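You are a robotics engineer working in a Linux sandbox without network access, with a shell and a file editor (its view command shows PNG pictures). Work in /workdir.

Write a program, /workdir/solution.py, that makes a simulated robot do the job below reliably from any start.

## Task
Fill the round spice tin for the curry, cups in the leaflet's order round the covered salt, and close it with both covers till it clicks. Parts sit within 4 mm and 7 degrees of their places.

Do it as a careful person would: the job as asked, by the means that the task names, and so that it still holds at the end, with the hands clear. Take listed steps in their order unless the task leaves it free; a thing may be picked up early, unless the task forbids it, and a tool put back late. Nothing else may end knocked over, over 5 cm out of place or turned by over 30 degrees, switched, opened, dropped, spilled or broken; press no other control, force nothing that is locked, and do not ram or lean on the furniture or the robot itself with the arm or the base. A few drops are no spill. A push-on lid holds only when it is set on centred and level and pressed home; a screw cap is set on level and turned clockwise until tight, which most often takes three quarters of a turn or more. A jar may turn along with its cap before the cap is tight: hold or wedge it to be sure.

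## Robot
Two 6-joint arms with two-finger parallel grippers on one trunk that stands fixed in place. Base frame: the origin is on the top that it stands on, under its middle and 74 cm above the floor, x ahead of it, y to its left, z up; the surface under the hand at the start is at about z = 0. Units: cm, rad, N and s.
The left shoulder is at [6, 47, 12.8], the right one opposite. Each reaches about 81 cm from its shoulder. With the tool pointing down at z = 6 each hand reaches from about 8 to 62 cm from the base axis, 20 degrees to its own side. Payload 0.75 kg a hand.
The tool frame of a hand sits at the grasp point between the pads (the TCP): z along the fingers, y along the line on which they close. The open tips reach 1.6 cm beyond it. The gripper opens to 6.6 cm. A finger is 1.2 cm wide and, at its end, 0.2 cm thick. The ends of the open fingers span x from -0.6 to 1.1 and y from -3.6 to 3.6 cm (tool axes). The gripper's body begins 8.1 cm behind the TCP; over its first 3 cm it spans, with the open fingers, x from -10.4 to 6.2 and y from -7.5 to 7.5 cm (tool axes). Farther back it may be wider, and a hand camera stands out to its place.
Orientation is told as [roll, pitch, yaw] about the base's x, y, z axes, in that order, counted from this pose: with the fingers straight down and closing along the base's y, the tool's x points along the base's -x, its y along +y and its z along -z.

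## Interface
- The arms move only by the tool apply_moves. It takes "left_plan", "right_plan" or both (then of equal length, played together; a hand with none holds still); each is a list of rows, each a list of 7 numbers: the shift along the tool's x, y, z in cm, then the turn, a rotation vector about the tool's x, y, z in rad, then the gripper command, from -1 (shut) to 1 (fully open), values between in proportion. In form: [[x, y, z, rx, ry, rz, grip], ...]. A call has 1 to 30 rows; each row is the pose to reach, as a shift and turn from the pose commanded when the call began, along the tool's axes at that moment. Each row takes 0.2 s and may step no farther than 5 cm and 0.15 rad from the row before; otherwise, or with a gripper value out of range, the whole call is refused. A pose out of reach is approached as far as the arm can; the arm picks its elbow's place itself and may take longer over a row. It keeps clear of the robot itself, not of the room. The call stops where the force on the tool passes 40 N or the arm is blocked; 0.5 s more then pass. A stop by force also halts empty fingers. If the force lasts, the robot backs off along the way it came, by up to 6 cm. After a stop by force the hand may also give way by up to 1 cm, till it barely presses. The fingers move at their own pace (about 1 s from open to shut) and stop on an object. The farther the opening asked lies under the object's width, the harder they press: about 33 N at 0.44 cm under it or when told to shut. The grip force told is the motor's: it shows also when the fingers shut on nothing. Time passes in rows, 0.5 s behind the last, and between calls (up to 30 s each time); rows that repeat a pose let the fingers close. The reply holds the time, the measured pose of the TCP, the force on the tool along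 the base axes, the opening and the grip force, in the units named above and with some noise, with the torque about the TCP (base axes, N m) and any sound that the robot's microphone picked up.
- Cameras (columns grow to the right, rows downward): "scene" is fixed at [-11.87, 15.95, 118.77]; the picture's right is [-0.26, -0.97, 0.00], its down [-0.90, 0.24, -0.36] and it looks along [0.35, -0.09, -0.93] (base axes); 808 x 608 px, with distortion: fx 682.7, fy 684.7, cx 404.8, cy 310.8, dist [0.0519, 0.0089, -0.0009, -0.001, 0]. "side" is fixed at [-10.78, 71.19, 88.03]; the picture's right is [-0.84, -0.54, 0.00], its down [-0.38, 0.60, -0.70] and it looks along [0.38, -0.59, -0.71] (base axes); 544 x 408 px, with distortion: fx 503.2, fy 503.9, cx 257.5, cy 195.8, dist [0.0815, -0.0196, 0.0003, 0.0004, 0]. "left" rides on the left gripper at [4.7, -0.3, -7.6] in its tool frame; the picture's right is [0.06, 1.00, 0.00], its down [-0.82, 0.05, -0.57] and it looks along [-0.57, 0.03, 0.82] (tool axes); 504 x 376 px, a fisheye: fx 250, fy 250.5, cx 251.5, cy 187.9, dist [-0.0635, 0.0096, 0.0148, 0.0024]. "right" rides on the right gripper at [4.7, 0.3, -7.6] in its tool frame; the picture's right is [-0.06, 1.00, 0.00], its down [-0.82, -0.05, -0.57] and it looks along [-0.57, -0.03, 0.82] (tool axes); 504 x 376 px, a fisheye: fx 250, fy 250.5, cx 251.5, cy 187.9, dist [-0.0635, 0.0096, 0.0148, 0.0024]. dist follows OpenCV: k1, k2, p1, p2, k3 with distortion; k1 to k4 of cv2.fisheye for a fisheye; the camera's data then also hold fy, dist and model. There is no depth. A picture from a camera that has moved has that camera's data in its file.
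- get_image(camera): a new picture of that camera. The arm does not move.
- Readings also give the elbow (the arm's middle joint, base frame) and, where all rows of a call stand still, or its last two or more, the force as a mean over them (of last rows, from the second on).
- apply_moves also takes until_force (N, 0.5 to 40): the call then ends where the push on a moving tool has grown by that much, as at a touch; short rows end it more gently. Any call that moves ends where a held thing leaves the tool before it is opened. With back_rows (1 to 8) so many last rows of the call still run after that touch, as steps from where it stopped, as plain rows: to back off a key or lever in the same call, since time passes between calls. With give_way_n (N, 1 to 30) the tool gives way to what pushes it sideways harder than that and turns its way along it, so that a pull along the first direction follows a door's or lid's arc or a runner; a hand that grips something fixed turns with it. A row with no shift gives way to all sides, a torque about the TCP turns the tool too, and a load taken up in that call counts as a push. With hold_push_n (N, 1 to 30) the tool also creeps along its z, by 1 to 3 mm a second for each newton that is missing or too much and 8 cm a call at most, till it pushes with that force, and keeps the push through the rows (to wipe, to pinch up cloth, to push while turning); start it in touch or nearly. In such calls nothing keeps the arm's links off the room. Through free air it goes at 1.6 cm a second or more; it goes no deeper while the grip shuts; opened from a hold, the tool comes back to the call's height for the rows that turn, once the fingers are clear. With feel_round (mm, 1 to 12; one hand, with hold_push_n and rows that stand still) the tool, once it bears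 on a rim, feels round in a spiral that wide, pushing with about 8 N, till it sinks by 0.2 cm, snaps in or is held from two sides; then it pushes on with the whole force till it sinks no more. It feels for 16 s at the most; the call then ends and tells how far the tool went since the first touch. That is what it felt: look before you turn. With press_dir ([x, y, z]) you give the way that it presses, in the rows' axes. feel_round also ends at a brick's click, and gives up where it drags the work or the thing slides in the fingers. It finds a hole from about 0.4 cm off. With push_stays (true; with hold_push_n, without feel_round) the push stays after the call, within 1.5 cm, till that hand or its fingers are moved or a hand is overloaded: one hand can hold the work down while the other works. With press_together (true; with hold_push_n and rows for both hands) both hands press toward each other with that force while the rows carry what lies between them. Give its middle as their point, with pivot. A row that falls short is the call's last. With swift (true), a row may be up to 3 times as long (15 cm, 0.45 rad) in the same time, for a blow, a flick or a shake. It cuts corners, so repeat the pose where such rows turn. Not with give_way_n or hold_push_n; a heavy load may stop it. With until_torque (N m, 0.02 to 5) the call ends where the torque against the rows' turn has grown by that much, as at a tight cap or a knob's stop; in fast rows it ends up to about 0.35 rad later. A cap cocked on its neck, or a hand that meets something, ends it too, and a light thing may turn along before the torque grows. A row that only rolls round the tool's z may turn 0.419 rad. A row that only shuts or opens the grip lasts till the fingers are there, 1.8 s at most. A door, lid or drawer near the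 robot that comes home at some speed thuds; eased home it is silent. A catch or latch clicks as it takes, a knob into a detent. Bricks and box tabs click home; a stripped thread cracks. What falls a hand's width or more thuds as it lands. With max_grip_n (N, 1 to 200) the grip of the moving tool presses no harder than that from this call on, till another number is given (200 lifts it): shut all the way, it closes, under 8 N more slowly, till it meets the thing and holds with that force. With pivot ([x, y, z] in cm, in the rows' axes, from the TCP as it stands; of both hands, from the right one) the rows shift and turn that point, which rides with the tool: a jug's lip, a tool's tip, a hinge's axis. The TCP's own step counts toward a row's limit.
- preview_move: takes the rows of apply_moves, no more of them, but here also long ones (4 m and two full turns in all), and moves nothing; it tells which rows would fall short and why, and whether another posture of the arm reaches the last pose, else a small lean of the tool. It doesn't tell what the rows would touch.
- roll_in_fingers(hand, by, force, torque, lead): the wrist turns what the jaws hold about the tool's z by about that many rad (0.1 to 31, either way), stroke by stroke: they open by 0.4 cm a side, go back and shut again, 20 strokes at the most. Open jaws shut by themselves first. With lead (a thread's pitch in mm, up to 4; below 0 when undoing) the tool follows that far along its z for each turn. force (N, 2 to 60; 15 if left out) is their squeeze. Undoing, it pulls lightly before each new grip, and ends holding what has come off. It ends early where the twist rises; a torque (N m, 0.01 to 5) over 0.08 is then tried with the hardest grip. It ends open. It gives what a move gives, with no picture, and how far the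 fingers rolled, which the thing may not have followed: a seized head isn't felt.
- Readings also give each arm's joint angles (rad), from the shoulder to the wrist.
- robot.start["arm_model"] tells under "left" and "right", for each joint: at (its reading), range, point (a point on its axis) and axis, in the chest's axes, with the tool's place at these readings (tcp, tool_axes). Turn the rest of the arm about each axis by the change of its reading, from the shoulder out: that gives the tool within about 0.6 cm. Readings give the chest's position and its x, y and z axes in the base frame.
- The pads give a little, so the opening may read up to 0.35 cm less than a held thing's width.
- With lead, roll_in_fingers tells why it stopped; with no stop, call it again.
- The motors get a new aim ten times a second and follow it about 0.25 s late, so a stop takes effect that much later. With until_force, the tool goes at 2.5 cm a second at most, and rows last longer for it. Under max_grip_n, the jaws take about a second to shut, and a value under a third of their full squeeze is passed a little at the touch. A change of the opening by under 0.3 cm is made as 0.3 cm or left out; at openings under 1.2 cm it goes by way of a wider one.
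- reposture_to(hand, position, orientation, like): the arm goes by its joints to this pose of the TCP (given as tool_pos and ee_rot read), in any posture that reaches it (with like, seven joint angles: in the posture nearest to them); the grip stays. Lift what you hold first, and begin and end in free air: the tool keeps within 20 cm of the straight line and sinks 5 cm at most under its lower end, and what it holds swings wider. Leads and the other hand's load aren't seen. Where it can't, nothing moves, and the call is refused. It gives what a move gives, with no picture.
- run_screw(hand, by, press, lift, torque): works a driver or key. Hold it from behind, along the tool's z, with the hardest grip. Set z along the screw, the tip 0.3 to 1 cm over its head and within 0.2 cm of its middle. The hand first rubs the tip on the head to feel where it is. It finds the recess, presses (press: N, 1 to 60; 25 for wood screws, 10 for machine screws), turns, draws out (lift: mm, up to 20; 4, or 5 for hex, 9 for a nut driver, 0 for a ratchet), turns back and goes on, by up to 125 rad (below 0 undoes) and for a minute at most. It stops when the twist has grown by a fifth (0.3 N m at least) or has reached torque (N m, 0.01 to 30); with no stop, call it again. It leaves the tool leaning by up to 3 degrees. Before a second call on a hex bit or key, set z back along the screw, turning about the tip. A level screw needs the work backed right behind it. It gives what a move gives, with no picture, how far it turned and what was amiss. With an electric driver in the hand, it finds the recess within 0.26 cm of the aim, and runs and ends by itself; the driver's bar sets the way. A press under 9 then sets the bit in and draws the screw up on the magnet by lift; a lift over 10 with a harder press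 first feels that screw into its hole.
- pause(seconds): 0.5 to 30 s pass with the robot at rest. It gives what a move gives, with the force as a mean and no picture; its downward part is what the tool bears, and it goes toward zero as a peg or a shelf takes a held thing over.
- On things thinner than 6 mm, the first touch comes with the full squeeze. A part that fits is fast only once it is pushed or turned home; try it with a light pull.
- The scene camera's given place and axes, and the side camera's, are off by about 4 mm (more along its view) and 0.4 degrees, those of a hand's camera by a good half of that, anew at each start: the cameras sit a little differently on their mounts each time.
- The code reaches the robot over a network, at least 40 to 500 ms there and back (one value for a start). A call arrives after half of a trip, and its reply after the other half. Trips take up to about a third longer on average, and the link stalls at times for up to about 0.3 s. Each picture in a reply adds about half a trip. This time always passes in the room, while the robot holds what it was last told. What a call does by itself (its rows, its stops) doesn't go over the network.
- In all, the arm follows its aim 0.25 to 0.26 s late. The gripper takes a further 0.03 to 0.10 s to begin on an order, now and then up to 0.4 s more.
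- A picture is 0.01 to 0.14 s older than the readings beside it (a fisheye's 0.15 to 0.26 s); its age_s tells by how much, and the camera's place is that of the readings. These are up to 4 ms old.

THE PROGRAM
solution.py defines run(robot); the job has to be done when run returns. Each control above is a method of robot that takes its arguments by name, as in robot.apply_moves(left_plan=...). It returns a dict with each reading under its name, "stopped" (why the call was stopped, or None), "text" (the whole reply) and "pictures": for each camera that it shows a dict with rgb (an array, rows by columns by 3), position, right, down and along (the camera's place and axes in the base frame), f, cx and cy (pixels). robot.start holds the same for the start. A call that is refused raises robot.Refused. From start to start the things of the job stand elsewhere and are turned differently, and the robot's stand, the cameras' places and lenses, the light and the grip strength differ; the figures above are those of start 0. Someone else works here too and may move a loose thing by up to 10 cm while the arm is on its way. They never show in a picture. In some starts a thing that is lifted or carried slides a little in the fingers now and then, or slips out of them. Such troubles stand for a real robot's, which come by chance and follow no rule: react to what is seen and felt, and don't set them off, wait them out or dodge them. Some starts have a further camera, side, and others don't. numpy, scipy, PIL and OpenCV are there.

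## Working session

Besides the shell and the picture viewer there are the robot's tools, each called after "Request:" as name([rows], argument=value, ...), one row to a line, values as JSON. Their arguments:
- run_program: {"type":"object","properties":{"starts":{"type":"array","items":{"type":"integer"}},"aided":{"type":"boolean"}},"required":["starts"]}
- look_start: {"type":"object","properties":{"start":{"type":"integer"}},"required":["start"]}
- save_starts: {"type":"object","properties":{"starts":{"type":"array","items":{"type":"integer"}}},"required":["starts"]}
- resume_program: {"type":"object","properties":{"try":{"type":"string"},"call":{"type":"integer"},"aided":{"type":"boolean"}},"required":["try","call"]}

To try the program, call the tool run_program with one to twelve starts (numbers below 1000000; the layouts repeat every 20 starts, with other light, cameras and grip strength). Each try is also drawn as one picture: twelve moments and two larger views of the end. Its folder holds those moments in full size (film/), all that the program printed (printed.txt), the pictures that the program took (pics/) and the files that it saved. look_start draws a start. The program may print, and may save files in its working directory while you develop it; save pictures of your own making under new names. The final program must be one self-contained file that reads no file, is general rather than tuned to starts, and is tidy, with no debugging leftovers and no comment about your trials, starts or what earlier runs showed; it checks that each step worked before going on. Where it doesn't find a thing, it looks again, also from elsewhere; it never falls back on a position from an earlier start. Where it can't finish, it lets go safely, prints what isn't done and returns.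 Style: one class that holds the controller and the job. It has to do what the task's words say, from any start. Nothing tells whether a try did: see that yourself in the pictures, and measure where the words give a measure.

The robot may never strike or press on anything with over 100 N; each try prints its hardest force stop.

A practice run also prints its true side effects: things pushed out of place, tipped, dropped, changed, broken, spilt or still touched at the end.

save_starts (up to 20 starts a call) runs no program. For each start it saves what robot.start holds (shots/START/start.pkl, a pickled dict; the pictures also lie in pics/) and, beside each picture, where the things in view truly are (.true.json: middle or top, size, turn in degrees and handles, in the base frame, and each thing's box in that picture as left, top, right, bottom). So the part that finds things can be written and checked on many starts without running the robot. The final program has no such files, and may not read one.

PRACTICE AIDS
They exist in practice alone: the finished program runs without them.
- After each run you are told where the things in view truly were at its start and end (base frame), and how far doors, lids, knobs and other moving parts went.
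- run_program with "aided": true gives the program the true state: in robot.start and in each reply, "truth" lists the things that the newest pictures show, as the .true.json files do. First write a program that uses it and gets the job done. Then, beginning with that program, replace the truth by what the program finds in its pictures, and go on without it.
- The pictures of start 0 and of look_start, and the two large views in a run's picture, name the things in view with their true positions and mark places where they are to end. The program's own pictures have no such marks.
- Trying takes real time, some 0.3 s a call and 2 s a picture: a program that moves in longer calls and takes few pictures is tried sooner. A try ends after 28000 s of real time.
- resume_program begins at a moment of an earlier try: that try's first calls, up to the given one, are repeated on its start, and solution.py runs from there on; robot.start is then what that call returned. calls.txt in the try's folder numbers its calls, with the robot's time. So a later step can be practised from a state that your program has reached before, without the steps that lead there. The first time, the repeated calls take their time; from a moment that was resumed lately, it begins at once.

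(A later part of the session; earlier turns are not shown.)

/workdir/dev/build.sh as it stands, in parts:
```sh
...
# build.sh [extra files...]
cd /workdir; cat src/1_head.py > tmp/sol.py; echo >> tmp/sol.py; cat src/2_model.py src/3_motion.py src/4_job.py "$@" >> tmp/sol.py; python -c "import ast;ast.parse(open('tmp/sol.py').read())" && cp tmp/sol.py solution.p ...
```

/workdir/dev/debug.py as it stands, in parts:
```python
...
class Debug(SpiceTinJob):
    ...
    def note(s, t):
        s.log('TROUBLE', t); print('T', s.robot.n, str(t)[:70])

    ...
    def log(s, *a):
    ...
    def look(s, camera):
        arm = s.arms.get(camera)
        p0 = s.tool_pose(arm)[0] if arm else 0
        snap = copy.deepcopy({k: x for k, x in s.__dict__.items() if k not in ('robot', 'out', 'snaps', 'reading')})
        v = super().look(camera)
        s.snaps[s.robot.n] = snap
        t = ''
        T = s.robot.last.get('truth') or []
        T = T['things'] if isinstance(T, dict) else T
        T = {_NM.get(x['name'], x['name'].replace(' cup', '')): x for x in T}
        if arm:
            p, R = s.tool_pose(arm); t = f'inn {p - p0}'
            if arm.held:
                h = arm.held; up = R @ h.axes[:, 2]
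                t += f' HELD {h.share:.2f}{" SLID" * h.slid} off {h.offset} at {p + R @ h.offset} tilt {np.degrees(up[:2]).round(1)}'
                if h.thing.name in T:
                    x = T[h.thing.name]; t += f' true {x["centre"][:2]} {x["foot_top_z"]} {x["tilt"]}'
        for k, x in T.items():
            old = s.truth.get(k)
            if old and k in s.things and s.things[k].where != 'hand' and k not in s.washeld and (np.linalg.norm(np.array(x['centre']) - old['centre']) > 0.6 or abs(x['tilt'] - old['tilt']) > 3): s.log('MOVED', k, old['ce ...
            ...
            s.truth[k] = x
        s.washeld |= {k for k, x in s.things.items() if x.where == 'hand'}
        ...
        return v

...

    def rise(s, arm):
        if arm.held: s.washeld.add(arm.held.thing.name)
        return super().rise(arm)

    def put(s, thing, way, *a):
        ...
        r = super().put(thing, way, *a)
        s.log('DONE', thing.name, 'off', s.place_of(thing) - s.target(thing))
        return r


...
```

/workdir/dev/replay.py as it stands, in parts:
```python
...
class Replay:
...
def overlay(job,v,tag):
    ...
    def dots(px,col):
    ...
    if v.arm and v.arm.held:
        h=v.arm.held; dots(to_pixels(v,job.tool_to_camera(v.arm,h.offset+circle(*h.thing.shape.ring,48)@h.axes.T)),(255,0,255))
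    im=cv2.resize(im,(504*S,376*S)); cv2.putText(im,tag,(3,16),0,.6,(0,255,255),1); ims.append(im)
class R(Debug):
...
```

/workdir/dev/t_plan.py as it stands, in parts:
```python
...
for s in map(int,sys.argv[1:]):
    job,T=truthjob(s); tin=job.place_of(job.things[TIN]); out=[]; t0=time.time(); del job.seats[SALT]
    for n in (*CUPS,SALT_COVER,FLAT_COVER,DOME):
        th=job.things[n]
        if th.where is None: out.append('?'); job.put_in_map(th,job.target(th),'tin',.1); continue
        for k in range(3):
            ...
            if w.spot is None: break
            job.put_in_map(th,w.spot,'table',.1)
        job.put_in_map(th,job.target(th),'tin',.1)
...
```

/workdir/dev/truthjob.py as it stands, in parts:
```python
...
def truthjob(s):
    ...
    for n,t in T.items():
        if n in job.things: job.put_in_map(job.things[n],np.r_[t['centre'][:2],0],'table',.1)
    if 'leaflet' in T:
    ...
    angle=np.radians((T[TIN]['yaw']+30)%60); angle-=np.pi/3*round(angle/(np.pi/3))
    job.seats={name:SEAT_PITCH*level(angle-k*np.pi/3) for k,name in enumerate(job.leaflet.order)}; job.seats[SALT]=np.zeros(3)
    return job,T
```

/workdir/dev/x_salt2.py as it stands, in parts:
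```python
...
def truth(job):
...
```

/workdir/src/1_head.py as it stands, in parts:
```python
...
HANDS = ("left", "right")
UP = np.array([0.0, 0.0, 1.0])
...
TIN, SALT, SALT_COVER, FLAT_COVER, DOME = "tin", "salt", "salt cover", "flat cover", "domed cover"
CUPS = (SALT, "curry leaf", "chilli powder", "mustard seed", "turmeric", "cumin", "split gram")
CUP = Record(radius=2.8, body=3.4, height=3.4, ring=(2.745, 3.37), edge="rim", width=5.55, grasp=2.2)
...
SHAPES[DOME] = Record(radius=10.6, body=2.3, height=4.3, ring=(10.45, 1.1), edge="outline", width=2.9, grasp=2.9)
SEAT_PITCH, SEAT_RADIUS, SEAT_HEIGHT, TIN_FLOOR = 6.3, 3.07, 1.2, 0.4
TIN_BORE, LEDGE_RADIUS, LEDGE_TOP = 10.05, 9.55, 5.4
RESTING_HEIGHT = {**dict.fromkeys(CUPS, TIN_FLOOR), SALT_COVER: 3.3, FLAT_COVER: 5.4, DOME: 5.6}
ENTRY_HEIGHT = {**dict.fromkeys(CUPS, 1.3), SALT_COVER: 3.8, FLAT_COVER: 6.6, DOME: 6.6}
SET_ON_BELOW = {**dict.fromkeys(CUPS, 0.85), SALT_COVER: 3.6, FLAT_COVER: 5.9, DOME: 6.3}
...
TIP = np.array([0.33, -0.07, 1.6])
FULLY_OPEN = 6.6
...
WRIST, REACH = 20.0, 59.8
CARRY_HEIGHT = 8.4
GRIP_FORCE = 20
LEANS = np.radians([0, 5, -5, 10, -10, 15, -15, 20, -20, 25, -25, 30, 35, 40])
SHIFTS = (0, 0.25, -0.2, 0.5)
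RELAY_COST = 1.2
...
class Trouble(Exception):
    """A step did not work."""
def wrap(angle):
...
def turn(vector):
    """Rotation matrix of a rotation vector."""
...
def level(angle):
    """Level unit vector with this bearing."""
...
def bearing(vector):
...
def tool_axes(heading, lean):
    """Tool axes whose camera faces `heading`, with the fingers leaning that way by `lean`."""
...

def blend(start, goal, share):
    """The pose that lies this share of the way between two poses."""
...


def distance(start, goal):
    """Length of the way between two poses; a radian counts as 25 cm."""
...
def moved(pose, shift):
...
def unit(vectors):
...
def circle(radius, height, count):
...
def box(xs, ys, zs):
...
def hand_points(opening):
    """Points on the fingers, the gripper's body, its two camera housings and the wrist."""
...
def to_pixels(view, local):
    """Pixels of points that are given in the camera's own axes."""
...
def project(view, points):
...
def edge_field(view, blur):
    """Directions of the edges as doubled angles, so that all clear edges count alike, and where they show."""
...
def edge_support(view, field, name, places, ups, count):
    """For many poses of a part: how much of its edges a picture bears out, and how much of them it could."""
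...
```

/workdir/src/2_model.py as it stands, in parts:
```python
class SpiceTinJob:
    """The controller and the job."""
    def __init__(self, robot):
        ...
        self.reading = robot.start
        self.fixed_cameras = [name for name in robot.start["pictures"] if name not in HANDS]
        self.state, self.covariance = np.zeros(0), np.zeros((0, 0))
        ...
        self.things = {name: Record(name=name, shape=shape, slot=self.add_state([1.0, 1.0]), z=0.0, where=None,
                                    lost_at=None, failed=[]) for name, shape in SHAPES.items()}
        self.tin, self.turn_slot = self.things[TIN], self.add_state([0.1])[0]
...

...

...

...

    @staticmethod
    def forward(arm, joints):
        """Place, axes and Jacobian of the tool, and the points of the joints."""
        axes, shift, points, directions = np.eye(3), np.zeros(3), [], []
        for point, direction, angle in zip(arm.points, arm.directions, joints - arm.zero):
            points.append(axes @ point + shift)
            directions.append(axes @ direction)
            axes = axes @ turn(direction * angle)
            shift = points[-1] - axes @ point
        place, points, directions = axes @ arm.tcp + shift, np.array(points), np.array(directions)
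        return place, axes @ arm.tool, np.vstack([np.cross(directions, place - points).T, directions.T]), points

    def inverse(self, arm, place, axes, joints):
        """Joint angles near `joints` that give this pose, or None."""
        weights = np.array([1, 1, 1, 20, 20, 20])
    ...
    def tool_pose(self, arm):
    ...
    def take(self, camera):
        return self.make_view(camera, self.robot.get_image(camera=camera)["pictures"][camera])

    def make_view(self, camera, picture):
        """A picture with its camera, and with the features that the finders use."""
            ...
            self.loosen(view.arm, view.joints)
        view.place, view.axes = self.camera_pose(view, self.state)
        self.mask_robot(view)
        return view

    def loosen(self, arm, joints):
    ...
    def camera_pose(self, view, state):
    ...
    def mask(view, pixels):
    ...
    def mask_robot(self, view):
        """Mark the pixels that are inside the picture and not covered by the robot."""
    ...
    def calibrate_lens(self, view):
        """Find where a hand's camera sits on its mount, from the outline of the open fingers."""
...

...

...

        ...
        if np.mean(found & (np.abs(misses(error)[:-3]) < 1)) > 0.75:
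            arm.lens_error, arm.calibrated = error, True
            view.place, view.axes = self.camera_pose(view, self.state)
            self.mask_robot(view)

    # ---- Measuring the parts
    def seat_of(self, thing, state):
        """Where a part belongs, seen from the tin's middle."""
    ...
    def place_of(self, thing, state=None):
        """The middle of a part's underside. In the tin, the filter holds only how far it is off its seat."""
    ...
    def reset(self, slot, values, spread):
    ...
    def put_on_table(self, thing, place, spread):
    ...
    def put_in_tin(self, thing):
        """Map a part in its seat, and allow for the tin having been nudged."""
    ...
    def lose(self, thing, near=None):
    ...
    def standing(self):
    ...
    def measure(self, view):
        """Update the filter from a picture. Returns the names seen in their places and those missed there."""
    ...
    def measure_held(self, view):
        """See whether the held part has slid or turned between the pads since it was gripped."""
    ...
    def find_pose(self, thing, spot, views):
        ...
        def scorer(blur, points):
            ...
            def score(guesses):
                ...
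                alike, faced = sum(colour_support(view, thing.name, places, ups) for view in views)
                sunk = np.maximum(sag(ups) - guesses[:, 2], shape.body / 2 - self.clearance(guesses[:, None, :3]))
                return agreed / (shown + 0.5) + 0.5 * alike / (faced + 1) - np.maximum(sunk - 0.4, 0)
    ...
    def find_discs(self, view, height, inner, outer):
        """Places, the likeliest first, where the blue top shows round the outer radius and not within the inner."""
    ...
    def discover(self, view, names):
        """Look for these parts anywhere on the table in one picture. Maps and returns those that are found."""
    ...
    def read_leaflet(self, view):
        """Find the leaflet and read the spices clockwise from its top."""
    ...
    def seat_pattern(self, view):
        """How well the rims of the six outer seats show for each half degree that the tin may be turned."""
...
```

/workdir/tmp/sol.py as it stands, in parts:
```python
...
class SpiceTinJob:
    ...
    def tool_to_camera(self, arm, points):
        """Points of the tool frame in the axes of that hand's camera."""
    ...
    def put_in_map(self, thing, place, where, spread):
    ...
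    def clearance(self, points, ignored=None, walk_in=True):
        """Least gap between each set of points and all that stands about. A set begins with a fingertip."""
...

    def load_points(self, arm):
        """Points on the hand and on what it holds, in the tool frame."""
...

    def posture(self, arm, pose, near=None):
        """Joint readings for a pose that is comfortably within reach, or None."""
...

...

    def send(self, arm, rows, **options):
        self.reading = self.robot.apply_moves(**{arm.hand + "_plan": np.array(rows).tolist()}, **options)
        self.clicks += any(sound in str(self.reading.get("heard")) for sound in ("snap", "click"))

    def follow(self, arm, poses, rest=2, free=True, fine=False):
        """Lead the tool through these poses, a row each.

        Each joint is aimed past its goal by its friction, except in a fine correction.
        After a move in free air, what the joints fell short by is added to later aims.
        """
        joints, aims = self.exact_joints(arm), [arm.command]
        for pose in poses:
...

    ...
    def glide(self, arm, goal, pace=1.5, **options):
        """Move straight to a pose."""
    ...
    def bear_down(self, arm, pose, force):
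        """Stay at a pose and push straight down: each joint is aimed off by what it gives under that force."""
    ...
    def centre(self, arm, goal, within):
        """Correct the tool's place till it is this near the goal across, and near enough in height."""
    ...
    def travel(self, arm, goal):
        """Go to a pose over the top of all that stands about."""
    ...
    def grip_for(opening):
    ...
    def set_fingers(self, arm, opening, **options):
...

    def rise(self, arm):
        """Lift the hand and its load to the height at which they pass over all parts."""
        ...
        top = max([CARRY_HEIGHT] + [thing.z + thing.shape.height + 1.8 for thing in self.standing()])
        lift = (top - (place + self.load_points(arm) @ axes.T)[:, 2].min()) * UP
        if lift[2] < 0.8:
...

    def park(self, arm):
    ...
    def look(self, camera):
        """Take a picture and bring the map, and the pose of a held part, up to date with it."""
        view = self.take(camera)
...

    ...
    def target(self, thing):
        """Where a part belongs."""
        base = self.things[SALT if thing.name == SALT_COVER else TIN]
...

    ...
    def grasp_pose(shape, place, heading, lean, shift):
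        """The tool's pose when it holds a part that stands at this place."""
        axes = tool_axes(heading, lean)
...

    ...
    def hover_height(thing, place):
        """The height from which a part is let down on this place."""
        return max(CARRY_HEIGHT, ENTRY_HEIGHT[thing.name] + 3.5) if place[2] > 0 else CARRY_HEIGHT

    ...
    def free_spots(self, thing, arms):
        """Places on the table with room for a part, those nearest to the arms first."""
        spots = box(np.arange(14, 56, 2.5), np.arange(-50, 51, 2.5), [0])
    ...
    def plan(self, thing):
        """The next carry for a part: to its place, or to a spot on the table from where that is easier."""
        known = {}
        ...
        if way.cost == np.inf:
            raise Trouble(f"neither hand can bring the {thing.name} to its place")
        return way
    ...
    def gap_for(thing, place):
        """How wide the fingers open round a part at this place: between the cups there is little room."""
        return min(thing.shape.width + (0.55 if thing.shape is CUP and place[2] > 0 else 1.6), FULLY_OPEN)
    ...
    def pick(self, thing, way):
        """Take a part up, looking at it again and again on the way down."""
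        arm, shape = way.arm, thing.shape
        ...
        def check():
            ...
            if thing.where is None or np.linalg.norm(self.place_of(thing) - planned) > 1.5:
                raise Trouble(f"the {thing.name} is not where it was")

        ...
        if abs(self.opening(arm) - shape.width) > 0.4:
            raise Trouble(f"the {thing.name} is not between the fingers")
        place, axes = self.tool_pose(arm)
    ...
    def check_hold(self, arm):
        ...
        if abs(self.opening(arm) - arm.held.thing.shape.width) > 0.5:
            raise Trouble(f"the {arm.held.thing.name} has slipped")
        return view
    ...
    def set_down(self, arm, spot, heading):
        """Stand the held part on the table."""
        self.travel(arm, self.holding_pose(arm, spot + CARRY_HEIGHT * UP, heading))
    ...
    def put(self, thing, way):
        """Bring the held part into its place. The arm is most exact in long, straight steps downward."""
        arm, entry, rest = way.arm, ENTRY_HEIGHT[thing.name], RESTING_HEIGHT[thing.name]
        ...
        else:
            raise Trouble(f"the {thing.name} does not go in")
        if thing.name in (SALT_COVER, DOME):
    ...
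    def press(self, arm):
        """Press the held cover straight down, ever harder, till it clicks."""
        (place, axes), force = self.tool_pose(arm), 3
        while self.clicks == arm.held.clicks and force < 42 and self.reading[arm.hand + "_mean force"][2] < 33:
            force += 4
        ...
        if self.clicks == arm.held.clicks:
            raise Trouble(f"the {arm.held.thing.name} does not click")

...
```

```bash
cd /workdir; python - <<'E'
def sub(f,a,b):
    s=open(f).read(); assert s.count(a)==1,(f,a,s.count(a)); open(f,'w').write(s.replace(a,b))
def between(f,a,b,new):
    s=open(f).read(); i=s.index(a); j=s.index(b,i) if b else len(s); open(f,'w').write(s[:i]+new+s[j:])
H='src/1_head.py'; M='src/2_model.py'; V='src/3_motion.py'
between(V,'    def load_points(','    def posture(','''    @staticmethod
    def held_points(arm):
        """Points on the held part, in the tool frame."""
        held, shape = arm.held, arm.held.thing.shape
        outline = np.vstack([circle(shape.radius, height, 36) for height in (0, shape.body)])
        return held.offset + outline @ np.array([np.cross([0, 1, 0], held.up), [0, 1, 0], held.up])

    def load_points(self, arm):
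        """Points on the hand and on what it holds, in the tool frame."""
        if not arm.held:
            return hand_points(FULLY_OPEN)
        return np.vstack([hand_points(arm.held.thing.shape.width), self.held_points(arm)])

''')
between(V,'    def send(','    def follow(','''    def send(self, arm, rows, **options):
        try:
            self.reading = self.robot.apply_moves(**{arm.hand + "_plan": np.array(rows).tolist()}, **options)
        except self.robot.Refused as refusal:
            raise Trouble(f"a move was refused: {refusal}") from refusal
        self.listen(self.reading)

    def listen(self, reply):
        self.clicks += any(sound in str(reply.get("heard")) for sound in ("snap", "click"))

''')
sub(M,'''        return self.make_view(camera, self.robot.get_image(camera=camera)["pictures"][camera])
''','''        reply = self.robot.get_image(camera=camera)
        self.listen(reply)
        return self.make_view(camera, reply["pictures"][camera])
''')
sub(M,'''        view.place, view.axes = self.camera_pose(view, self.state)
        self.mask_robot(view)
        return view
''','''        if view.arm and not view.arm.calibrated and self.opening(view.arm) > FULLY_OPEN - 0.2:
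            self.calibrate_lens(view)
        view.place, view.axes = self.camera_pose(view, self.state)
        self.mask_robot(view)
        return view
''')
sub(M,'''            arm.lens_error, arm.calibrated = error, True
            view.place, view.axes = self.camera_pose(view, self.state)
            self.mask_robot(view)
''','''            arm.lens_error, arm.calibrated = error, True
''')
sub(M,'self.clearance(guesses[:, None, :3]))','self.clearance(guesses[:, None, :3], thing))')
sub(M,'lost_at=None, failed=[])','lost_at=None, clicked=False, failed=[])')
sub(V,'''    def rise(self, arm):''','''    def rise(self, arm, margin=0.0):''')
sub(V,'lift = (top - (place','lift = (top + margin - (place')
sub(H,'SHIFTS = (0, 0.25, -0.2, 0.5)','LEAN_LIMITS = np.radians([-35, 50])\nSHIFTS = (0, 0.25, -0.2, 0.5)')
sub(H,'''def blend(''','''def slant_of(up):
    """How far the fingers lean against a part's axis, which is given in the tool frame."""
    return np.arctan2(-up[0], -up[2])


def blend(''')
sub(H,'SEAT_PITCH, SEAT_RADIUS,','CLICKING = (SALT_COVER, DOME)\nSEAT_PITCH, SEAT_RADIUS,')
E
cat > src/4_job.py <<'E'

    # ---- Finding things

    def look(self, camera):
        """Take a picture and bring the map, and the pose of a held part, up to date with it."""
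        view = self.take(camera)
        for arm in self.arms.values():
            if arm.held:
                if arm is view.arm:
                    self.measure_held(view)
                place, axes = self.tool_pose(arm)
                self.mask(view, project(view, place + self.held_points(arm) @ axes.T))
        return self.digest(view)

    def digest(self, view):
        tin_was = self.place_of(self.tin)
        view.seen, view.missed = self.measure(view)
        view.seen |= self.discover(view, [name for name, thing in self.things.items() if thing.where is None
                                          or thing.where == "table" and name in view.missed])
        view.missed -= view.seen
        if np.linalg.norm(self.place_of(self.tin) - tin_was) > 1.5:
            self.seat_votes, self.seats_read = 0, False
        if TIN in view.seen and view.arm and not self.seats_read:
            self.seat_votes = self.seat_votes + self.seat_pattern(view)
        if not self.leaflet and not view.arm:
            self.read_leaflet(view)
        return view

    def look_about(self):
        """Yield pictures of the table: first with the arms out of the way, then from many places."""
        self.make_room()
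        yield [self.look(camera) for camera in self.fixed_cameras]
        for radius, swing in ((24, 0.8), (24, 1.6), (40, 0.9), (40, 0.2), (24, -0.6), (22, 2.1)):
            for arm in self.arms.values():
                azimuth = -swing * np.sign(arm.shoulder[1])
                self.make_room(arm)
                arm.grip = 1.0
                self.travel(arm, (arm.shoulder * [1, 1, 0] + radius * level(azimuth) + 24 * UP, tool_axes(azimuth, 0)))
                yield [self.look(camera) for camera in [arm.hand] + self.fixed_cameras]

    def look_round(self, spot, arm=None):
        """Pictures of a spot from close by and from three sides, as far as a hand gets there."""
        arm = arm or min(self.arms.values(), key=lambda arm: np.linalg.norm(spot - arm.shoulder))
        points, poses = hand_points(FULLY_OPEN), []
        for swing in sorted(np.arange(-8, 9) * 0.3, key=abs):
            heading = bearing(spot - arm.shoulder) + swing
            for back in (9, 13, 17, 21):
                pose = spot * [1, 1, 0] - back * level(heading) + 16 * UP, tool_axes(heading, 0.1)
                if self.clearance((pose[0] + points @ pose[1].T)[None]) > 2 and self.posture(arm, pose) is not None:
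                    poses.append((swing, pose))
                    break
        if not poses:
            return []
        poses, views = sorted(poses[:7], key=lambda pose: pose[0]), []
        self.make_room(arm)
        arm.grip = 1.0
        for index in (0, len(poses) // 2, -1):
            self.travel(arm, poses[index][1])
            views.append(self.look(arm.hand))
        return views

    def check_round(self, spot, arm=None):
        """Look round a spot and check that the parts there are where they should be."""
        views = self.look_round(spot, arm)
        for thing in self.standing():
            unseen = all(thing.name not in view.seen for view in views)
            missed = unseen and any(thing.name in view.missed for view in views)
            off_seat = thing.where == "tin" and np.linalg.norm(self.state[thing.slot]) > TOLERANCE
            if (missed or off_seat) and np.linalg.norm((self.place_of(thing) - spot)[:2]) < 12:
                self.lose(thing)
                raise Trouble(f"the {thing.name} is not where it should be")

    def survey(self):
        """Find the parts and read the leaflet."""
        for views in self.look_about():
            if not self.leaflet:
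                self.read_leaflet(views[0])
            if self.leaflet and len(self.standing()) == len(self.things):
                break
        if not self.leaflet:
            raise Trouble("the leaflet can't be read")
        self.surveyed = True

    def read_seats(self):
        """See how the tin is turned: by the cups that are in it, or else by the rims of its seats."""
        turned = self.state[self.turn_slot]
        self.reset(self.turn_slot, turned, 0.1)
        self.check_round(self.place_of(self.tin))
        if all(self.things[name].where != "tin" for name in CUPS[1:]):
            if not np.any(self.seat_votes):
                raise Trouble("the tin's seats can't be seen")
            self.reset(self.turn_slot, turned + wrap(6 * (np.radians(self.seat_votes.argmax() / 2) - turned)) / 6, 0.015)
        self.seats_read = True

    def locate(self, thing):
        """Find a part that has been lost, wherever and however it lies."""
        tried = []
        for views in self.look_about():
            odd = [spot for view in views for spot in self.find_discs(view, CUP.radius, 2.0, 3.4)
                   if self.clearance((spot + UP)[None, None], thing, walk_in=False) > 0.5]
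            if thing.lost_at is not None:
                odd = sorted(odd, key=lambda spot: np.linalg.norm(spot - thing.lost_at))[:2] + [thing.lost_at]
            while True:
                spots = [self.place_of(thing)] * (thing.where == "table") + odd + [self.place_of(self.tin)]
                spots = [spot for spot in spots if all(np.linalg.norm((spot - old)[:2]) > 3 for old in tried)]
                if not spots:
                    break
                tried.append(spots[0])
                if self.examine(thing, spots[0]):
                    return
        raise Trouble(f"the {thing.name} is nowhere to be found")

    def examine(self, thing, spot):
        """Look closely for a lost part, and stand it up if it lies askew. Returns whether it was there."""
        views = self.look_round(spot)
        if sum((thing.name in view.seen) - (thing.name in view.missed) for view in views) > 1:
            thing.lost_at = None
            return True
        if not views or thing is self.tin:
            return False
        score, place, up = self.find_pose(thing, spot, views)
        if score < 0.5:
            return False
        upright, seated = up[2] > np.cos(0.08), np.linalg.norm(place - self.target(thing)) < TOLERANCE
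        if upright and seated and (thing.clicked or thing.name not in CLICKING):
            self.put_in_tin(thing)
        elif upright and place[2] < 0.2 and np.linalg.norm(place - self.place_of(self.tin)) > TIN_BORE:
            self.put_on_table(thing, place, 0.2)
        else:
            self.rescue(thing, place, up)
        thing.lost_at = None
        return True

    def make_room(self, arm=None):
        for other in self.arms.values():
            if other is not arm:
                self.park(other)

    def target(self, thing):
        """Where a part belongs."""
        on_salt = thing.name == SALT_COVER and self.things[SALT].where == "tin"
        base = self.place_of(self.things[SALT] if on_salt else self.tin)
        return base * [1, 1, 0] + self.seat_of(thing, self.state) + RESTING_HEIGHT[thing.name] * UP

    # ---- Planning

    @staticmethod
    def grasp_pose(shape, place, heading, lean, shift):
        """The tool's pose when it holds a part that stands at this place."""
        axes = tool_axes(heading, lean)
        return place + (shape.grasp + 0.4 * abs(np.sin(lean))) * UP + shift * level(heading) - axes @ TIP, axes

    @staticmethod
    def hover_height(thing, place):
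        """The height from which a part is let down on this place."""
        return max(CARRY_HEIGHT, ENTRY_HEIGHT[thing.name] + 3.5) if place[2] > 0 else CARRY_HEIGHT

    @staticmethod
    def gap_for(thing, place):
        """How wide the fingers open round a part at this place: between the cups there is little room."""
        return min(thing.shape.width + (0.55 if thing.shape is CUP and place[2] > 0 else 1.6), FULLY_OPEN)

    def best_pose(self, arm, thing, poses, costs, opening, lift):
        """The cost and the index of the best of these grasps; the arm has to reach `lift` above it too."""
        places, axes = np.array([pose[0] for pose in poses]), np.array([pose[1] for pose in poses])
        spare = REACH - np.linalg.norm(places - WRIST * axes[..., 2] + lift * UP - arm.shoulder, axis=1)
        usable = np.flatnonzero(spare > 0)
        if not len(usable):
            return np.inf, 0
        points = hand_points(opening)
        fingers, body = points[:, 2] > -6, points[:, 2] < -6
        body[0] = True
        points = places[usable, None] + points @ axes[usable].transpose(0, 2, 1)
        near, far = self.clearance(points[:, fingers], thing), self.clearance(points[:, body], thing)
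        costs = (costs[usable] + 0.15 * np.maximum(0, 3 - spare[usable]) + 0.3 * np.maximum(0, 1 - near)
                 + 6 * np.maximum(0, 0.3 - near) + np.maximum(0, 1 - far))
        for index in np.argsort(costs):
            if min(near[index], far[index]) > -0.1 and self.posture(arm, poses[usable[index]]) is not None:
                return costs[index], usable[index]
        return np.inf, 0

    def best_heading(self, arm, thing, place, lean, shift):
        """The cost and the heading of the best way to hold an upright part at this place."""
        rolls = np.radians(np.arange(-155, 156, 5))
        headings = bearing(place - arm.shoulder) + rolls
        poses = [self.grasp_pose(thing.shape, place, heading, lean, shift) for heading in headings]
        cost, index = self.best_pose(arm, thing, poses, 0.15 * np.abs(rolls), self.gap_for(thing, place),
                                     self.hover_height(thing, place) - place[2])
        return cost, headings[index]

    def room_at(self, thing, spots):
        return self.clearance(spots[:, None] + UP, thing, walk_in=False) - thing.shape.radius

    def free_spots(self, thing, arms):
        """Places on the table with room for a part, those nearest to the arms first."""
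        spots = box(np.arange(14, 56, 2.5), np.arange(-50, 51, 2.5), [0])
        room = self.room_at(thing, spots)
        reaches = np.array([np.linalg.norm((spots - arm.shoulder)[:, :2], axis=1) for arm in arms])
        costs = 0.1 * np.abs(reaches - 42).max(0) + np.maximum(0, 5 - room)
        return spots[[index for index in np.argsort(costs) if room[index] > 2]]

    def plan(self, thing):
        """The next carry for a part: to its place, or to a spot on the table from where that is easier."""
        known = {}

        def hold(arm, place, lean, shift):
            key = (arm.hand, *place, lean, shift)
            if key not in known:
                known[key] = self.best_heading(arm, thing, place, lean, shift)
            return known[key]

        def best_way(start, goal):
            best, tight = Record(cost=np.inf), thing.name in CUPS[1:] and goal[2] > 0
            for lean, shift, arm in product(LEANS, SHIFTS if tight else [0], self.arms.values()):
                doubt = sum(way.arm is arm and abs(way.lean - lean) < 0.1 for way in thing.failed)
                cost, headings = 1.5 * abs(lean) + 0.5 * abs(shift) + 0.3 * doubt, []
                for place in (goal, start):
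                    if cost < best.cost:
                        more, heading = hold(arm, place, lean, shift)
                        cost, headings = cost + more, headings + [heading]
                if cost < best.cost:
                    best = Record(cost=cost, arm=arm, lean=lean, shift=shift, first=headings[1], last=headings[0],
                                  spot=None)
            return best

        start, goal = self.place_of(thing), self.target(thing)
        way = best_way(start, goal)
        if way.cost > RELAY_COST + 0.5:
            for spot in self.free_spots(thing, self.arms.values())[:4]:
                there = best_way(start, spot)
                there.cost, there.spot = there.cost + best_way(spot, goal).cost + RELAY_COST, spot
                way = min(way, there, key=lambda way: way.cost)
        if way.cost == np.inf:
            raise Trouble(f"neither hand can bring the {thing.name} to its place")
        return way

    def plan_rescue(self, thing, place, up, opening, lift):
        """The arm and the pose to grip a part that lies askew, so that it can be turned upright."""
        poses, costs, headings = [], [], []
        for heading, lean in product(np.radians(range(0, 360, 10)), np.radians(range(-45, 56, 5))):
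            axes = tool_axes(heading, lean)
            skew = axes[:, 1] @ up
            if abs(skew) > 0.3:
                continue
            axes = turn(np.arcsin(skew) * unit(np.cross(up, axes[:, 1]))) @ axes
            slant = slant_of(up @ axes)
            if thing.shape is CUP or abs(slant) < 0.6:
                tip = place + (thing.shape.grasp - 0.5 + 1.1 * np.cos(slant)) * up + 0.6 * axes[:, 2]
                poses.append((tip - axes @ TIP, axes))
                costs.append(abs(skew) + 0.5 * abs(slant) + 2 * abs(slant - np.clip(slant, *LEAN_LIMITS)))
                headings.append(heading)
        ways = []
        for arm in self.arms.values() if poses else ():
            rolls = wrap(np.array(headings) - bearing(place - arm.shoulder))
            ways.append((*self.best_pose(arm, thing, poses, costs + 0.15 * np.abs(rolls), opening, lift), arm))
        cost, index, arm = min(ways, key=lambda way: way[0], default=(np.inf, 0, None))
        if cost == np.inf:
            raise Trouble(f"the {thing.name} can't be gripped as it lies")
        return arm, poses[index]

    # ---- Handling

    def pick(self, thing, way):
        """Take a part up, looking at it again and again on the way down."""
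        arm, shape, planned = way.arm, thing.shape, self.place_of(thing)
        opening = self.gap_for(thing, planned)

        def pose(above):
            return moved(self.grasp_pose(shape, self.place_of(thing), way.first, way.lean, way.shift), above * UP)

        def check():
            if thing.name not in self.look(arm.hand).seen:
                self.lose(thing)
            if thing.where is None or np.linalg.norm(self.place_of(thing) - planned) > 1.5:
                raise Trouble(f"the {thing.name} is not where it was")
            place, axes = pose(0)
            if self.clearance((place + hand_points(opening) @ axes.T)[None], thing) < -0.4:
                raise Trouble(f"something is in the way at the {thing.name}")

        self.make_room(arm)
        arm.grip = self.grip_for(opening)
        self.travel(arm, pose(CARRY_HEIGHT))
        check()
        above = shape.height - shape.grasp + 0.9
        self.glide(arm, pose(above))
        check()
        self.centre(arm, pose(above), 0.17)
        self.glide(arm, pose(0), pace=1)
        self.centre(arm, pose(0), 0.17)
        check()
        self.lift(arm, thing, self.place_of(thing), UP)

    def rescue(self, thing, place, up):
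        """Take up a part that lies askew or on top of something, and stand it on the table."""
        opening, lift = thing.shape.width + 1, max(CARRY_HEIGHT - place[2], 6)
        arm, pose = self.plan_rescue(thing, place, up, opening, lift)
        self.make_room(arm)
        arm.grip = self.grip_for(opening)
        self.travel(arm, moved(pose, lift * UP))
        self.glide(arm, moved(pose, 4 * UP))
        view = self.look(arm.hand)
        agreed, shown = edge_support(view, edge_field(view, 2), thing.name, place[None], up[None], 32)
        if agreed < 0.15 * shown:
            raise Trouble(f"the {thing.name} is not where it was")
        self.centre(arm, moved(pose, 4 * UP), 0.17)
        self.glide(arm, pose, pace=0.8)
        self.centre(arm, pose, 0.17)
        self.lift(arm, thing, place, up)
        self.set_aside(arm)

    def holds(self, arm, thing):
        return abs(self.opening(arm) - thing.shape.width) < 0.5

    def lift(self, arm, thing, place, up):
        """Shut the fingers on a part that has this place and axis, and raise it."""
        self.set_fingers(arm, 0, max_grip_n=GRIP_FORCE)
        if not self.holds(arm, thing):
            self.lose(thing, place)
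            raise Trouble(f"the {thing.name} is not between the fingers")
        tool, axes = self.tool_pose(arm)
        offset, up = (place - tool) @ axes * [1, 0, 1] + TIP * [0, 1, 0], unit(up @ axes * [1, 0, 1])
        arm.held = Record(thing=thing, gripped=(offset, up), offset=offset, up=up, clicks=self.clicks)
        thing.where, thing.clicked = "hand", False
        self.rise(arm)
        self.check_hold(arm)

    def check_hold(self, arm):
        if not self.holds(arm, arm.held.thing):
            raise Trouble(f"the {arm.held.thing.name} has slipped")
        return self.look(arm.hand)

    @staticmethod
    def carrying_lean(arm):
        """The lean at which the held part is upright, or as near to that as the hand can get at the table."""
        return np.clip(slant_of(arm.held.up), *LEAN_LIMITS)

    def holding_pose(self, arm, place, heading):
        """The tool's pose that has the held part standing at this place."""
        axes = tool_axes(heading, self.carrying_lean(arm))
        lowest = ((self.held_points(arm) - arm.held.offset) @ axes[2]).min()
        return place - axes @ arm.held.offset - lowest * UP, axes

    def held_place(self, arm):
        place, axes = self.tool_pose(arm)
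        return place + axes @ arm.held.offset

    def let_go(self, arm):
        """Release the held part at its place on the map, and check that it stays there."""
        thing, arm.held = arm.held.thing, None
        self.set_fingers(arm, self.gap_for(thing, self.place_of(thing)))
        self.rise(arm)
        if thing.name not in self.look(arm.hand).seen:
            self.check_round(self.place_of(thing), arm)

    def set_down(self, arm, spot, heading):
        """Stand the held part on the table."""
        thing = arm.held.thing
        self.travel(arm, self.holding_pose(arm, spot + CARRY_HEIGHT * UP, heading))
        self.check_hold(arm)
        if self.room_at(thing, spot[None]) < 1:
            raise Trouble(f"there is no room for the {thing.name}")
        self.glide(arm, self.holding_pose(arm, spot + 1.2 * UP, heading))
        self.glide(arm, self.holding_pose(arm, spot - 0.1 * UP, heading), pace=0.5, free=False)
        self.put_on_table(thing, self.held_place(arm), 0.3)
        self.let_go(arm)

    def set_aside(self, arm):
        """Stand the held part wherever there is room."""
        thing = arm.held.thing
        for spot in self.free_spots(thing, [arm])[:60]:
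            cost, heading = self.best_heading(arm, thing, spot, self.carrying_lean(arm), 0)
            if cost < 1.5:
                self.set_down(arm, spot, heading)
                return
        raise Trouble(f"there is no room for the {thing.name}")

    def put(self, thing, way):
        """Bring the held part into its place. The arm is most exact in long, straight steps downward."""
        arm, entry, rest = way.arm, ENTRY_HEIGHT[thing.name], RESTING_HEIGHT[thing.name]
        aside = np.zeros(3)

        def pose(height):
            inward = -0.05 * self.seat_of(thing, self.state) * (height > 4)
            return self.holding_pose(arm, self.target(thing) * [1, 1, 0] + height * UP + inward + aside, way.last)

        def miss():
            return np.hypot(*(self.tool_pose(arm)[0] - pose(self.held_place(arm)[2])[0])[:2])

        def shows_tin(view):
            return any(name == TIN or self.things[name].where == "tin" for name in view.seen)

        self.travel(arm, pose(self.hover_height(thing, self.target(thing))))
        hidden = thing.shape.radius > 5
        found = shows_tin(self.check_hold(arm)) or hidden or any(map(shows_tin, map(self.look, self.fixed_cameras)))
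        if not found or not self.seats_read:
            raise Trouble("the tin is not where it was")
        if thing.shape is CUP:
            self.glide(arm, pose(6.7))
            self.centre(arm, pose(6.7), 0.3)
        for attempt in range(7):
            for above in (3.5, 2.1, 0.7):
                if distance(self.tool_pose(arm), pose(entry + above)) > 0.8:
                    self.glide(arm, pose(entry + above))
                    self.check_hold(arm)
            if miss() > (0.14 if thing.name == SALT_COVER else 0.2) + 0.02 * attempt:
                continue
            self.glide(arm, pose(rest + 0.05), pace=0.5, free=False)
            self.bear_down(arm, pose(min(self.held_place(arm)[2], rest + 0.3) - 0.15), 2)
            self.check_hold(arm)
            if self.held_place(arm)[2] < SET_ON_BELOW[thing.name]:
                break
            aside = 0.06 * min(attempt, 4) * level(2.4 * attempt)
        else:
            raise Trouble(f"the {thing.name} does not go in")
        if thing.name in CLICKING:
            self.press(arm)
        self.put_in_tin(thing)
        self.let_go(arm)

    def press(self, arm):
        """Press the held cover straight down, ever harder, till it clicks."""
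        (place, axes), force = self.tool_pose(arm), 3
        while self.clicks == arm.held.clicks and force < 42 and self.reading[arm.hand + "_mean force"][2] < 33:
            force += 4
            place[2] = self.tool_pose(arm)[0][2]
            self.bear_down(arm, (place, axes), force)
        self.bear_down(arm, self.tool_pose(arm), 0)
        if self.clicks == arm.held.clicks:
            raise Trouble(f"the {arm.held.thing.name} does not click")
        arm.held.thing.clicked = True

    # ---- The job

    def install(self, thing):
        """Carry a part to its place, or a step nearer to it."""
        self.look("scene")
        way = self.plan(thing)
        if thing.name in (FLAT_COVER, DOME) and way.spot is None:
            self.check_round(self.place_of(self.tin), way.arm)
        thing.failed.append(way)
        self.pick(thing, way)
        if way.spot is None:
            self.put(thing, way)
        else:
            self.set_down(way.arm, way.spot, way.last)
        thing.failed.pop()

    def recover(self):
        """After a step has failed: get both hands out of the way, see where everything is and let go."""
        for arm in self.arms.values():
            if arm.held and not self.holds(arm, arm.held.thing):
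                self.lose(arm.held.thing, self.held_place(arm))
                arm.held = None
            if not arm.held and arm.grip < -0.99:
                self.set_fingers(arm, self.opening(arm) + 0.6)
            self.rise(arm, 2)
        self.make_room()
        for name in self.look("scene").missed:
            if self.things[name].where == "table":
                self.lose(self.things[name])
        for arm in self.arms.values():
            if arm.held:
                self.set_aside(arm)

    def left_to_do(self):
        order = (SALT, *(self.leaflet.order if self.leaflet else CUPS[1:]), SALT_COVER, FLAT_COVER, DOME)
        return [name for name in order if self.things[name].where != "tin"]

    def step(self):
        """Do the next thing that is needed."""
        lost = [thing for thing in self.things.values() if thing.where is None or thing.lost_at is not None]
        if self.upset:
            self.recover()
            self.upset = False
        elif not self.surveyed:
            self.survey()
        elif lost:
            self.locate(self.tin if self.tin in lost else lost[0])
        elif not self.seats_read:
            self.read_seats()
        else:
            self.install(self.things[self.left_to_do()[0]])

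    def note(self, trouble):
        print(trouble)

    def work(self):
        for camera in self.fixed_cameras + list(HANDS):
            self.digest(self.make_view(camera, self.robot.start["pictures"][camera]))
        troubles = Counter()
        for _ in range(80):
            if not self.left_to_do() or max(troubles.values(), default=0) > 3:
                break
            try:
                self.step()
            except Trouble as trouble:
                self.note(trouble)
                troubles[str(trouble)] += 1
                self.upset = True
        self.finish()

    def finish(self):
        """Leave the hands empty and clear of the tin, and tell how things stand."""
        for _ in range(3):
            try:
                if self.upset:
                    self.recover()
                self.make_room()
                break
            except Trouble as trouble:
                self.note(trouble)
                self.upset = True
        left = self.left_to_do()
        print(f"Not done. Not in place: {', '.join(left)}." if left else "The tin is filled and has clicked shut.")


def run(robot):
    SpiceTinJob(robot).work()
E
python - <<'E'
def sub(f,a,b):
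    s=open(f).read(); assert s.count(a)==1,(f,a,s.count(a)); open(f,'w').write(s.replace(a,b))
sub('/workdir/src/1_head.py','CLICKING = (SALT_COVER, DOME)\n','CLICKING = (SALT_COVER, DOME)\nTOLERANCE = 0.4\n')
sub('/workdir/src/4_job.py','self.locate(self.tin if self.tin in lost else lost[0])','self.locate(max(lost, key=lambda thing: thing is self.tin))')
D='/workdir/dev/debug.py'
sub(D,'''h = arm.held; up = R @ h.axes[:, 2]
                t += f' HELD {h.share:.2f}{" SLID" * h.slid} off''','''h = arm.held; up = R @ h.up
                t += f' HELD 1.00{" SLID" * bool(np.linalg.norm(h.offset - h.gripped[0]) > .3)} off''')
sub(D,'''    def rise(s, arm):
        if arm.held: s.washeld.add(arm.held.thing.name)
        return super().rise(arm)
''','''    def rise(s, arm, *a):
        if arm.held: s.washeld.add(arm.held.thing.name)
        return super().rise(arm, *a)

    def find_pose(s, thing, spot, views):
        r = super().find_pose(thing, spot, views); x = s.truth.get(thing.name, {})
        s.log('POSE', thing.name, 'at', spot[:2], 'score %.2f' % r[0], 'mid', r[1] + r[2] * thing.shape.body / 2, 'up', r[2], 'tilt %.0f' % np.degrees(np.arccos(r[2][2])), 'true', x.get('centre'), x.get('tilt'))
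        return r

    def plan_rescue(s, thing, place, up, *a):
        arm, pose = super().plan_rescue(thing, place, up, *a)
        s.log('RESCUE', thing.name, arm.hand, 'slant %.0f' % np.degrees(slant_of(up @ pose[1])), 'tool z', pose[1][:, 2]); return arm, pose

    def examine(s, thing, spot):
        r = super().examine(thing, spot); s.log('EXAMINED', thing.name, spot[:2], r, thing.where); return r

    def read_seats(s):
        super().read_seats(); s.log('SEATS %.1f' % np.degrees(s.state[s.turn_slot]), 'true', (s.truth[TIN]['yaw'] + 60) % 60 - 30 if TIN in s.truth else '')
''')
sub(D,"s.log('DONE', thing.name, 'off', s.place_of(thing) - s.target(thing))","s.log('DONE', thing.name, 'off', s.place_of(thing) - s.target(thing), 'turn %.1f' % np.degrees(s.state[s.turn_slot]), (s.truth[TIN]['yaw'] + 60) % 60 - 30 if TIN in s.truth else '')")
sub(D,"print('T', s.robot.n, str(t)[:70])","print('T', s.robot.n, str(t)[-90:].replace('; the commanded pose is now the measured one', '')[:50])")
T='/workdir/dev/truthjob.py'
sub(T,"job.put_in_map(job.things[n],np.r_[t['centre'][:2],0],'table',.1)","job.put_on_table(job.things[n],np.r_[t['centre'][:2],0],.1)")
sub(T,"job.seats={name:SEAT_PITCH*level(angle-k*np.pi/3) for k,name in enumerate(job.leaflet.order)}; job.seats[SALT]=np.zeros(3)","job.state[job.turn_slot]=angle")
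s=open('/workdir/dev/t_plan.py').read().replace("; del job.seats[SALT]","").replace("job.put_in_map(th,job.target(th),'tin',.1)","job.put_in_tin(th)").replace("job.put_in_map(th,w.spot,'table',.1)","job.put_on_table(th,w.spot,.1)"); open('/workdir/dev/t_plan.py','w').write(s)
s=open('/workdir/dev/replay.py').read().replace("dots(to_pixels(v,job.tool_to_camera(v.arm,h.offset+circle(*h.thing.shape.ring,48)@h.axes.T)),(255,0,255))","p,R=job.tool_pose(v.arm); dots(project(v,p+job.held_points(v.arm)@R.T),(255,0,255))"); open('/workdir/dev/replay.py','w').write(s)
E
dev/build.sh; python -m pyflakes tmp/sol.py 2>&1 | head; OMP_NUM_THREADS=1 python dev/t_plan.py 1 12; dev/build.sh dev/debug.py
```

```text
python3.13: No module named pyflakes
1 [47. 12.] 0.1l0 0.9l-15 1.0l15 1.6l25 0.4l-5 0.5l-5 2.7r15>1.0l5 0.8l0 0.1l0 1.3r0>0.1l5 6s
12 [43. 14.] 0.5l20 0.3l5 0.4l5 2.6r30>0.5l-5 0.3l-5 0.5l-5 1.4l10 1.4l35 0.0l0 1.2r0>0.0l0 7s
```

Request:
run_program(starts=[14,15,16,17], aided=true)

```text
start 14: the program ran to its end; ended at 770 s after 462 calls; force stops 0; side effects: none; picture: runs/014_start14/film.png
truly, at the start (base frame, cm): round spice tin middle [36.4, -6.9, 3.3], turned -177.0 degrees; salt cup middle [12.9, -8.9, 1.7], turned -58.0 degrees; turmeric cup middle [41.8, 13.9, 1.7], turned 29.0 degrees; mustard seed cup middle [15.8, 6.4, 1.7], turned -120.0 degrees; chilli powder cup middle [24.5, 45.3, 1.7], turned -80.0 degrees; curry leaf cup middle [27.3, 20.9, 1.7], turned -92.0 degrees; split gram cup middle [17.6, -22.2, 1.7], turned -61.0 degrees; cumin cup middle [25.0, 30.6, 1.7], turned 128.0 degrees; flat inner cover middle [48.0, 46.7, 0.9], turned -159.0 degrees; salt cover middle [19.0, -38.1, 1.0], turned -119.0 degrees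; domed cover middle [40.8, -36.3, 2.1], turned -123.0 degrees; leaflet middle [60.6, 10.6, 13.3], turned -84.0 degrees
truly, at the end (base frame, cm): round spice tin middle [30.1, -13.6, 3.3], turned -176.0 degrees; salt cup middle [30.1, -13.5, 2.1], turned -77.0 degrees; turmeric cup middle [24.4, -10.8, 2.1], turned 69.0 degrees; mustard seed cup middle [24.9, -17.1, 2.1], turned 3.0 degrees; chilli powder cup middle [30.4, -19.9, 2.1], turned -160.0 degrees; curry leaf cup middle [35.9, -16.4, 2.1], turned -72.0 degrees; split gram cup middle [35.4, -10.0, 2.1], turned -94.0 degrees; cumin cup middle [29.7, -7.1, 2.1], turned 81.0 degrees; flat inner cover middle [30.0, -13.5, 6.3], turned 155.0 degrees; salt cover middle [30.1, -13.5, 4.3], turned -79.0 degrees; domed cover middle [30.1, -13.6, 7.7], turned -83.0 degrees
T 26 the tin is not where it was
T 129 w 6 (right hand): the held thing left the tool
T 271  12 (right hand): the held thing left the tool
The tin is filled and has clicked shut.
calls 462 time 769.8 cpu 52

start 15: the program ran to its end; ended at 547 s after 333 calls; force stops 0; side effects: none; picture: runs/014_start15/film.png
truly, at the start (base frame, cm): round spice tin middle [36.3, -1.4, 3.3], turned -88.0 degrees; salt cup middle [25.0, -24.6, 1.7], turned 101.0 degrees; turmeric cup middle [34.1, 16.4, 1.7], turned 66.0 degrees; mustard seed cup middle [53.6, -9.9, 1.7], turned 167.0 degrees; chilli powder cup middle [14.9, 2.0, 1.7], turned -158.0 degrees; curry leaf cup middle [43.3, 15.7, 1.7], turned -43.0 degrees; split gram cup middle [15.3, -10.8, 1.7], turned -165.0 degrees; cumin cup middle [13.1, 24.2, 1.7], turned -84.0 degrees; flat inner cover middle [41.8, 36.7, 0.9], turned -100.0 degrees; salt cover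 middle [36.9, -38.9, 1.0], turned -13.0 degrees; domed cover middle [59.5, -36.8, 2.1], turned 152.0 degrees; leaflet middle [70.4, 0.7, 13.3], turned -92.0 degrees
truly, at the end (base frame, cm): round spice tin middle [36.1, -1.6, 3.3], turned -88.0 degrees; salt cup middle [36.0, -1.5, 2.1], turned 108.0 degrees; turmeric cup middle [29.8, -1.8, 2.1], turned 104.0 degrees; mustard seed cup middle [33.0, -7.1, 2.1], turned 20.0 degrees; chilli powder cup middle [39.4, -7.1, 2.1], turned -128.0 degrees; curry leaf cup middle [42.5, -1.4, 2.1], turned -15.0 degrees; split gram cup middle [39.1, 4.1, 2.1], turned -19.0 degrees; cumin cup middle [32.8, 3.8, 2.1], turned -74.0 degrees; flat inner cover middle [36.0, -1.5, 6.2], turned -142.0 degrees; salt cover middle [36.0, -1.5, 4.3], turned 30.0 degrees; domed cover middle [36.1, -1.6, 7.7], turned -165.0 degrees
The tin is filled and has clicked shut.
calls 333 time 546.9 cpu 38

start 16: the program ran to its end; ended at 652 s after 337 calls; force stops 0; side effects: none; picture: runs/014_start16/film.png
truly, at the start (base frame, cm): round spice tin middle [40.0, 0.0, 3.3], turned -90.0 degrees; salt cup middle [28.1, -43.1, 1.7], turned -104.0 degrees; turmeric cup middle [56.3, -2.8, 1.7], turned 117.0 degrees; mustard seed cup middle [12.1, -20.3, 1.7], turned 156.0 degrees; chilli powder cup middle [12.4, 32.5, 1.7], turned -2.0 degrees; curry leaf cup middle [21.7, -3.2, 1.7], turned -37.0 degrees; split gram cup middle [49.8, -17.0, 1.7], turned 149.0 degrees; cumin cup middle [22.1, 21.8, 1.7], turned 143.0 degrees; flat inner cover middle [41.6, 32.4, 0.9], turned -21.0 degrees; salt cover middle [24.2, -12.8, 1.0], turned 98.0 degrees; domed cover middle [51.4, -40.4, 2.1], turned 132.0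 degrees; leaflet middle [73.9, 1.3, 13.3], turned -90.0 degrees
truly, at the end (base frame, cm): round spice tin middle [39.8, -0.2, 3.3], turned -90.0 degrees; salt cup middle [39.7, -0.2, 2.1], turned -62.0 degrees; turmeric cup middle [33.4, -0.1, 2.1], turned -169.0 degrees; mustard seed cup middle [36.6, -5.6, 2.1], turned 128.0 degrees; chilli powder cup middle [43.0, -5.7, 2.1], turned 158.0 degrees; curry leaf cup middle [46.1, -0.1, 2.1], turned 16.0 degrees; split gram cup middle [43.0, 5.4, 2.1], turned -20.0 degrees; cumin cup middle [36.6, 5.4, 2.1], turned 137.0 degrees; flat inner cover middle [39.8, 0.0, 6.2], turned -52.0 degrees; salt cover middle [39.7, -0.2, 4.3], turned 96.0 degrees; domed cover middle [39.8, -0.2, 7.7], turned 179.0 degrees
T 72 the left hand fell short of its goal
The tin is filled and has clicked shut.
calls 337 time 651.6 cpu 40

start 17: the program ran to its end; ended at 332 s after 209 calls; force stops 0; side effects: none; picture: runs/014_start17/film.png
truly, at the start (base frame, cm): round spice tin middle [37.1, -3.6, 3.3], turned -179.0 degrees; salt cup middle [16.6, -21.6, 1.7], turned -14.0 degrees; turmeric cup middle [46.2, 11.6, 1.7], turned -175.0 degrees; mustard seed cup middle [19.2, 1.3, 1.7], turned 84.0 degrees; chilli powder cup middle [25.5, 29.2, 1.7], turned -157.0 degrees; curry leaf cup middle [31.2, 12.8, 1.7], turned 94.0 degrees; split gram cup middle [27.4, -44.0, 1.7], turned 91.0 degrees; cumin cup middle [8.4, 31.8, 1.7], turned 19.0 degrees; flat inner cover middle [54.3, 40.2, 0.9], turned 132.0 degrees; salt cover middle [19.7, -30.3, 1.0], turned -75.0 degrees; domed cover middle [46.7, -28.0, 2.1], turned -85.0 degrees; leaflet middle [71.9, -1.3, 13.3], turned -91.0 degrees
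truly, at the end (base frame, cm): round spice tin middle [37.1, -3.5, 3.3], turned -179.0 degrees; salt cup middle [37.0, -3.5, 2.1], turned -26.0 degrees; turmeric cup middle [31.6, -0.4, 2.1], turned -161.0 degrees; mustard seed cup middle [31.6, -6.7, 2.1], turned 32.0 degrees; chilli powder cup middle [37.2, -9.9, 2.1], turned 165.0 degrees; curry leaf cup middle [42.6, -6.6, 2.1], turned 106.0 degrees; split gram cup middle [27.4, -44.0, 1.7], turned 91.0 degrees; cumin cup middle [8.4, 31.8, 1.7], turned 19.0 degrees; flat inner cover middle [54.3, 40.2, 0.9], turned 132.0 degrees; salt cover middle [19.7, -30.3, 1.0], turned -75.0 degrees; domed cover middle [46.7, -28.0, 2.1], turned -85.0 degrees
T 171 the left hand fell short of its goal
T 181 the left hand fell short of its goal
T 197 the left hand fell short of its goal
T 206 the left hand fell short of its goal
Not done. Not in place: cumin, split gram, salt cover, flat cover, domed cover.
calls 209 time 332.2 cpu 33
```

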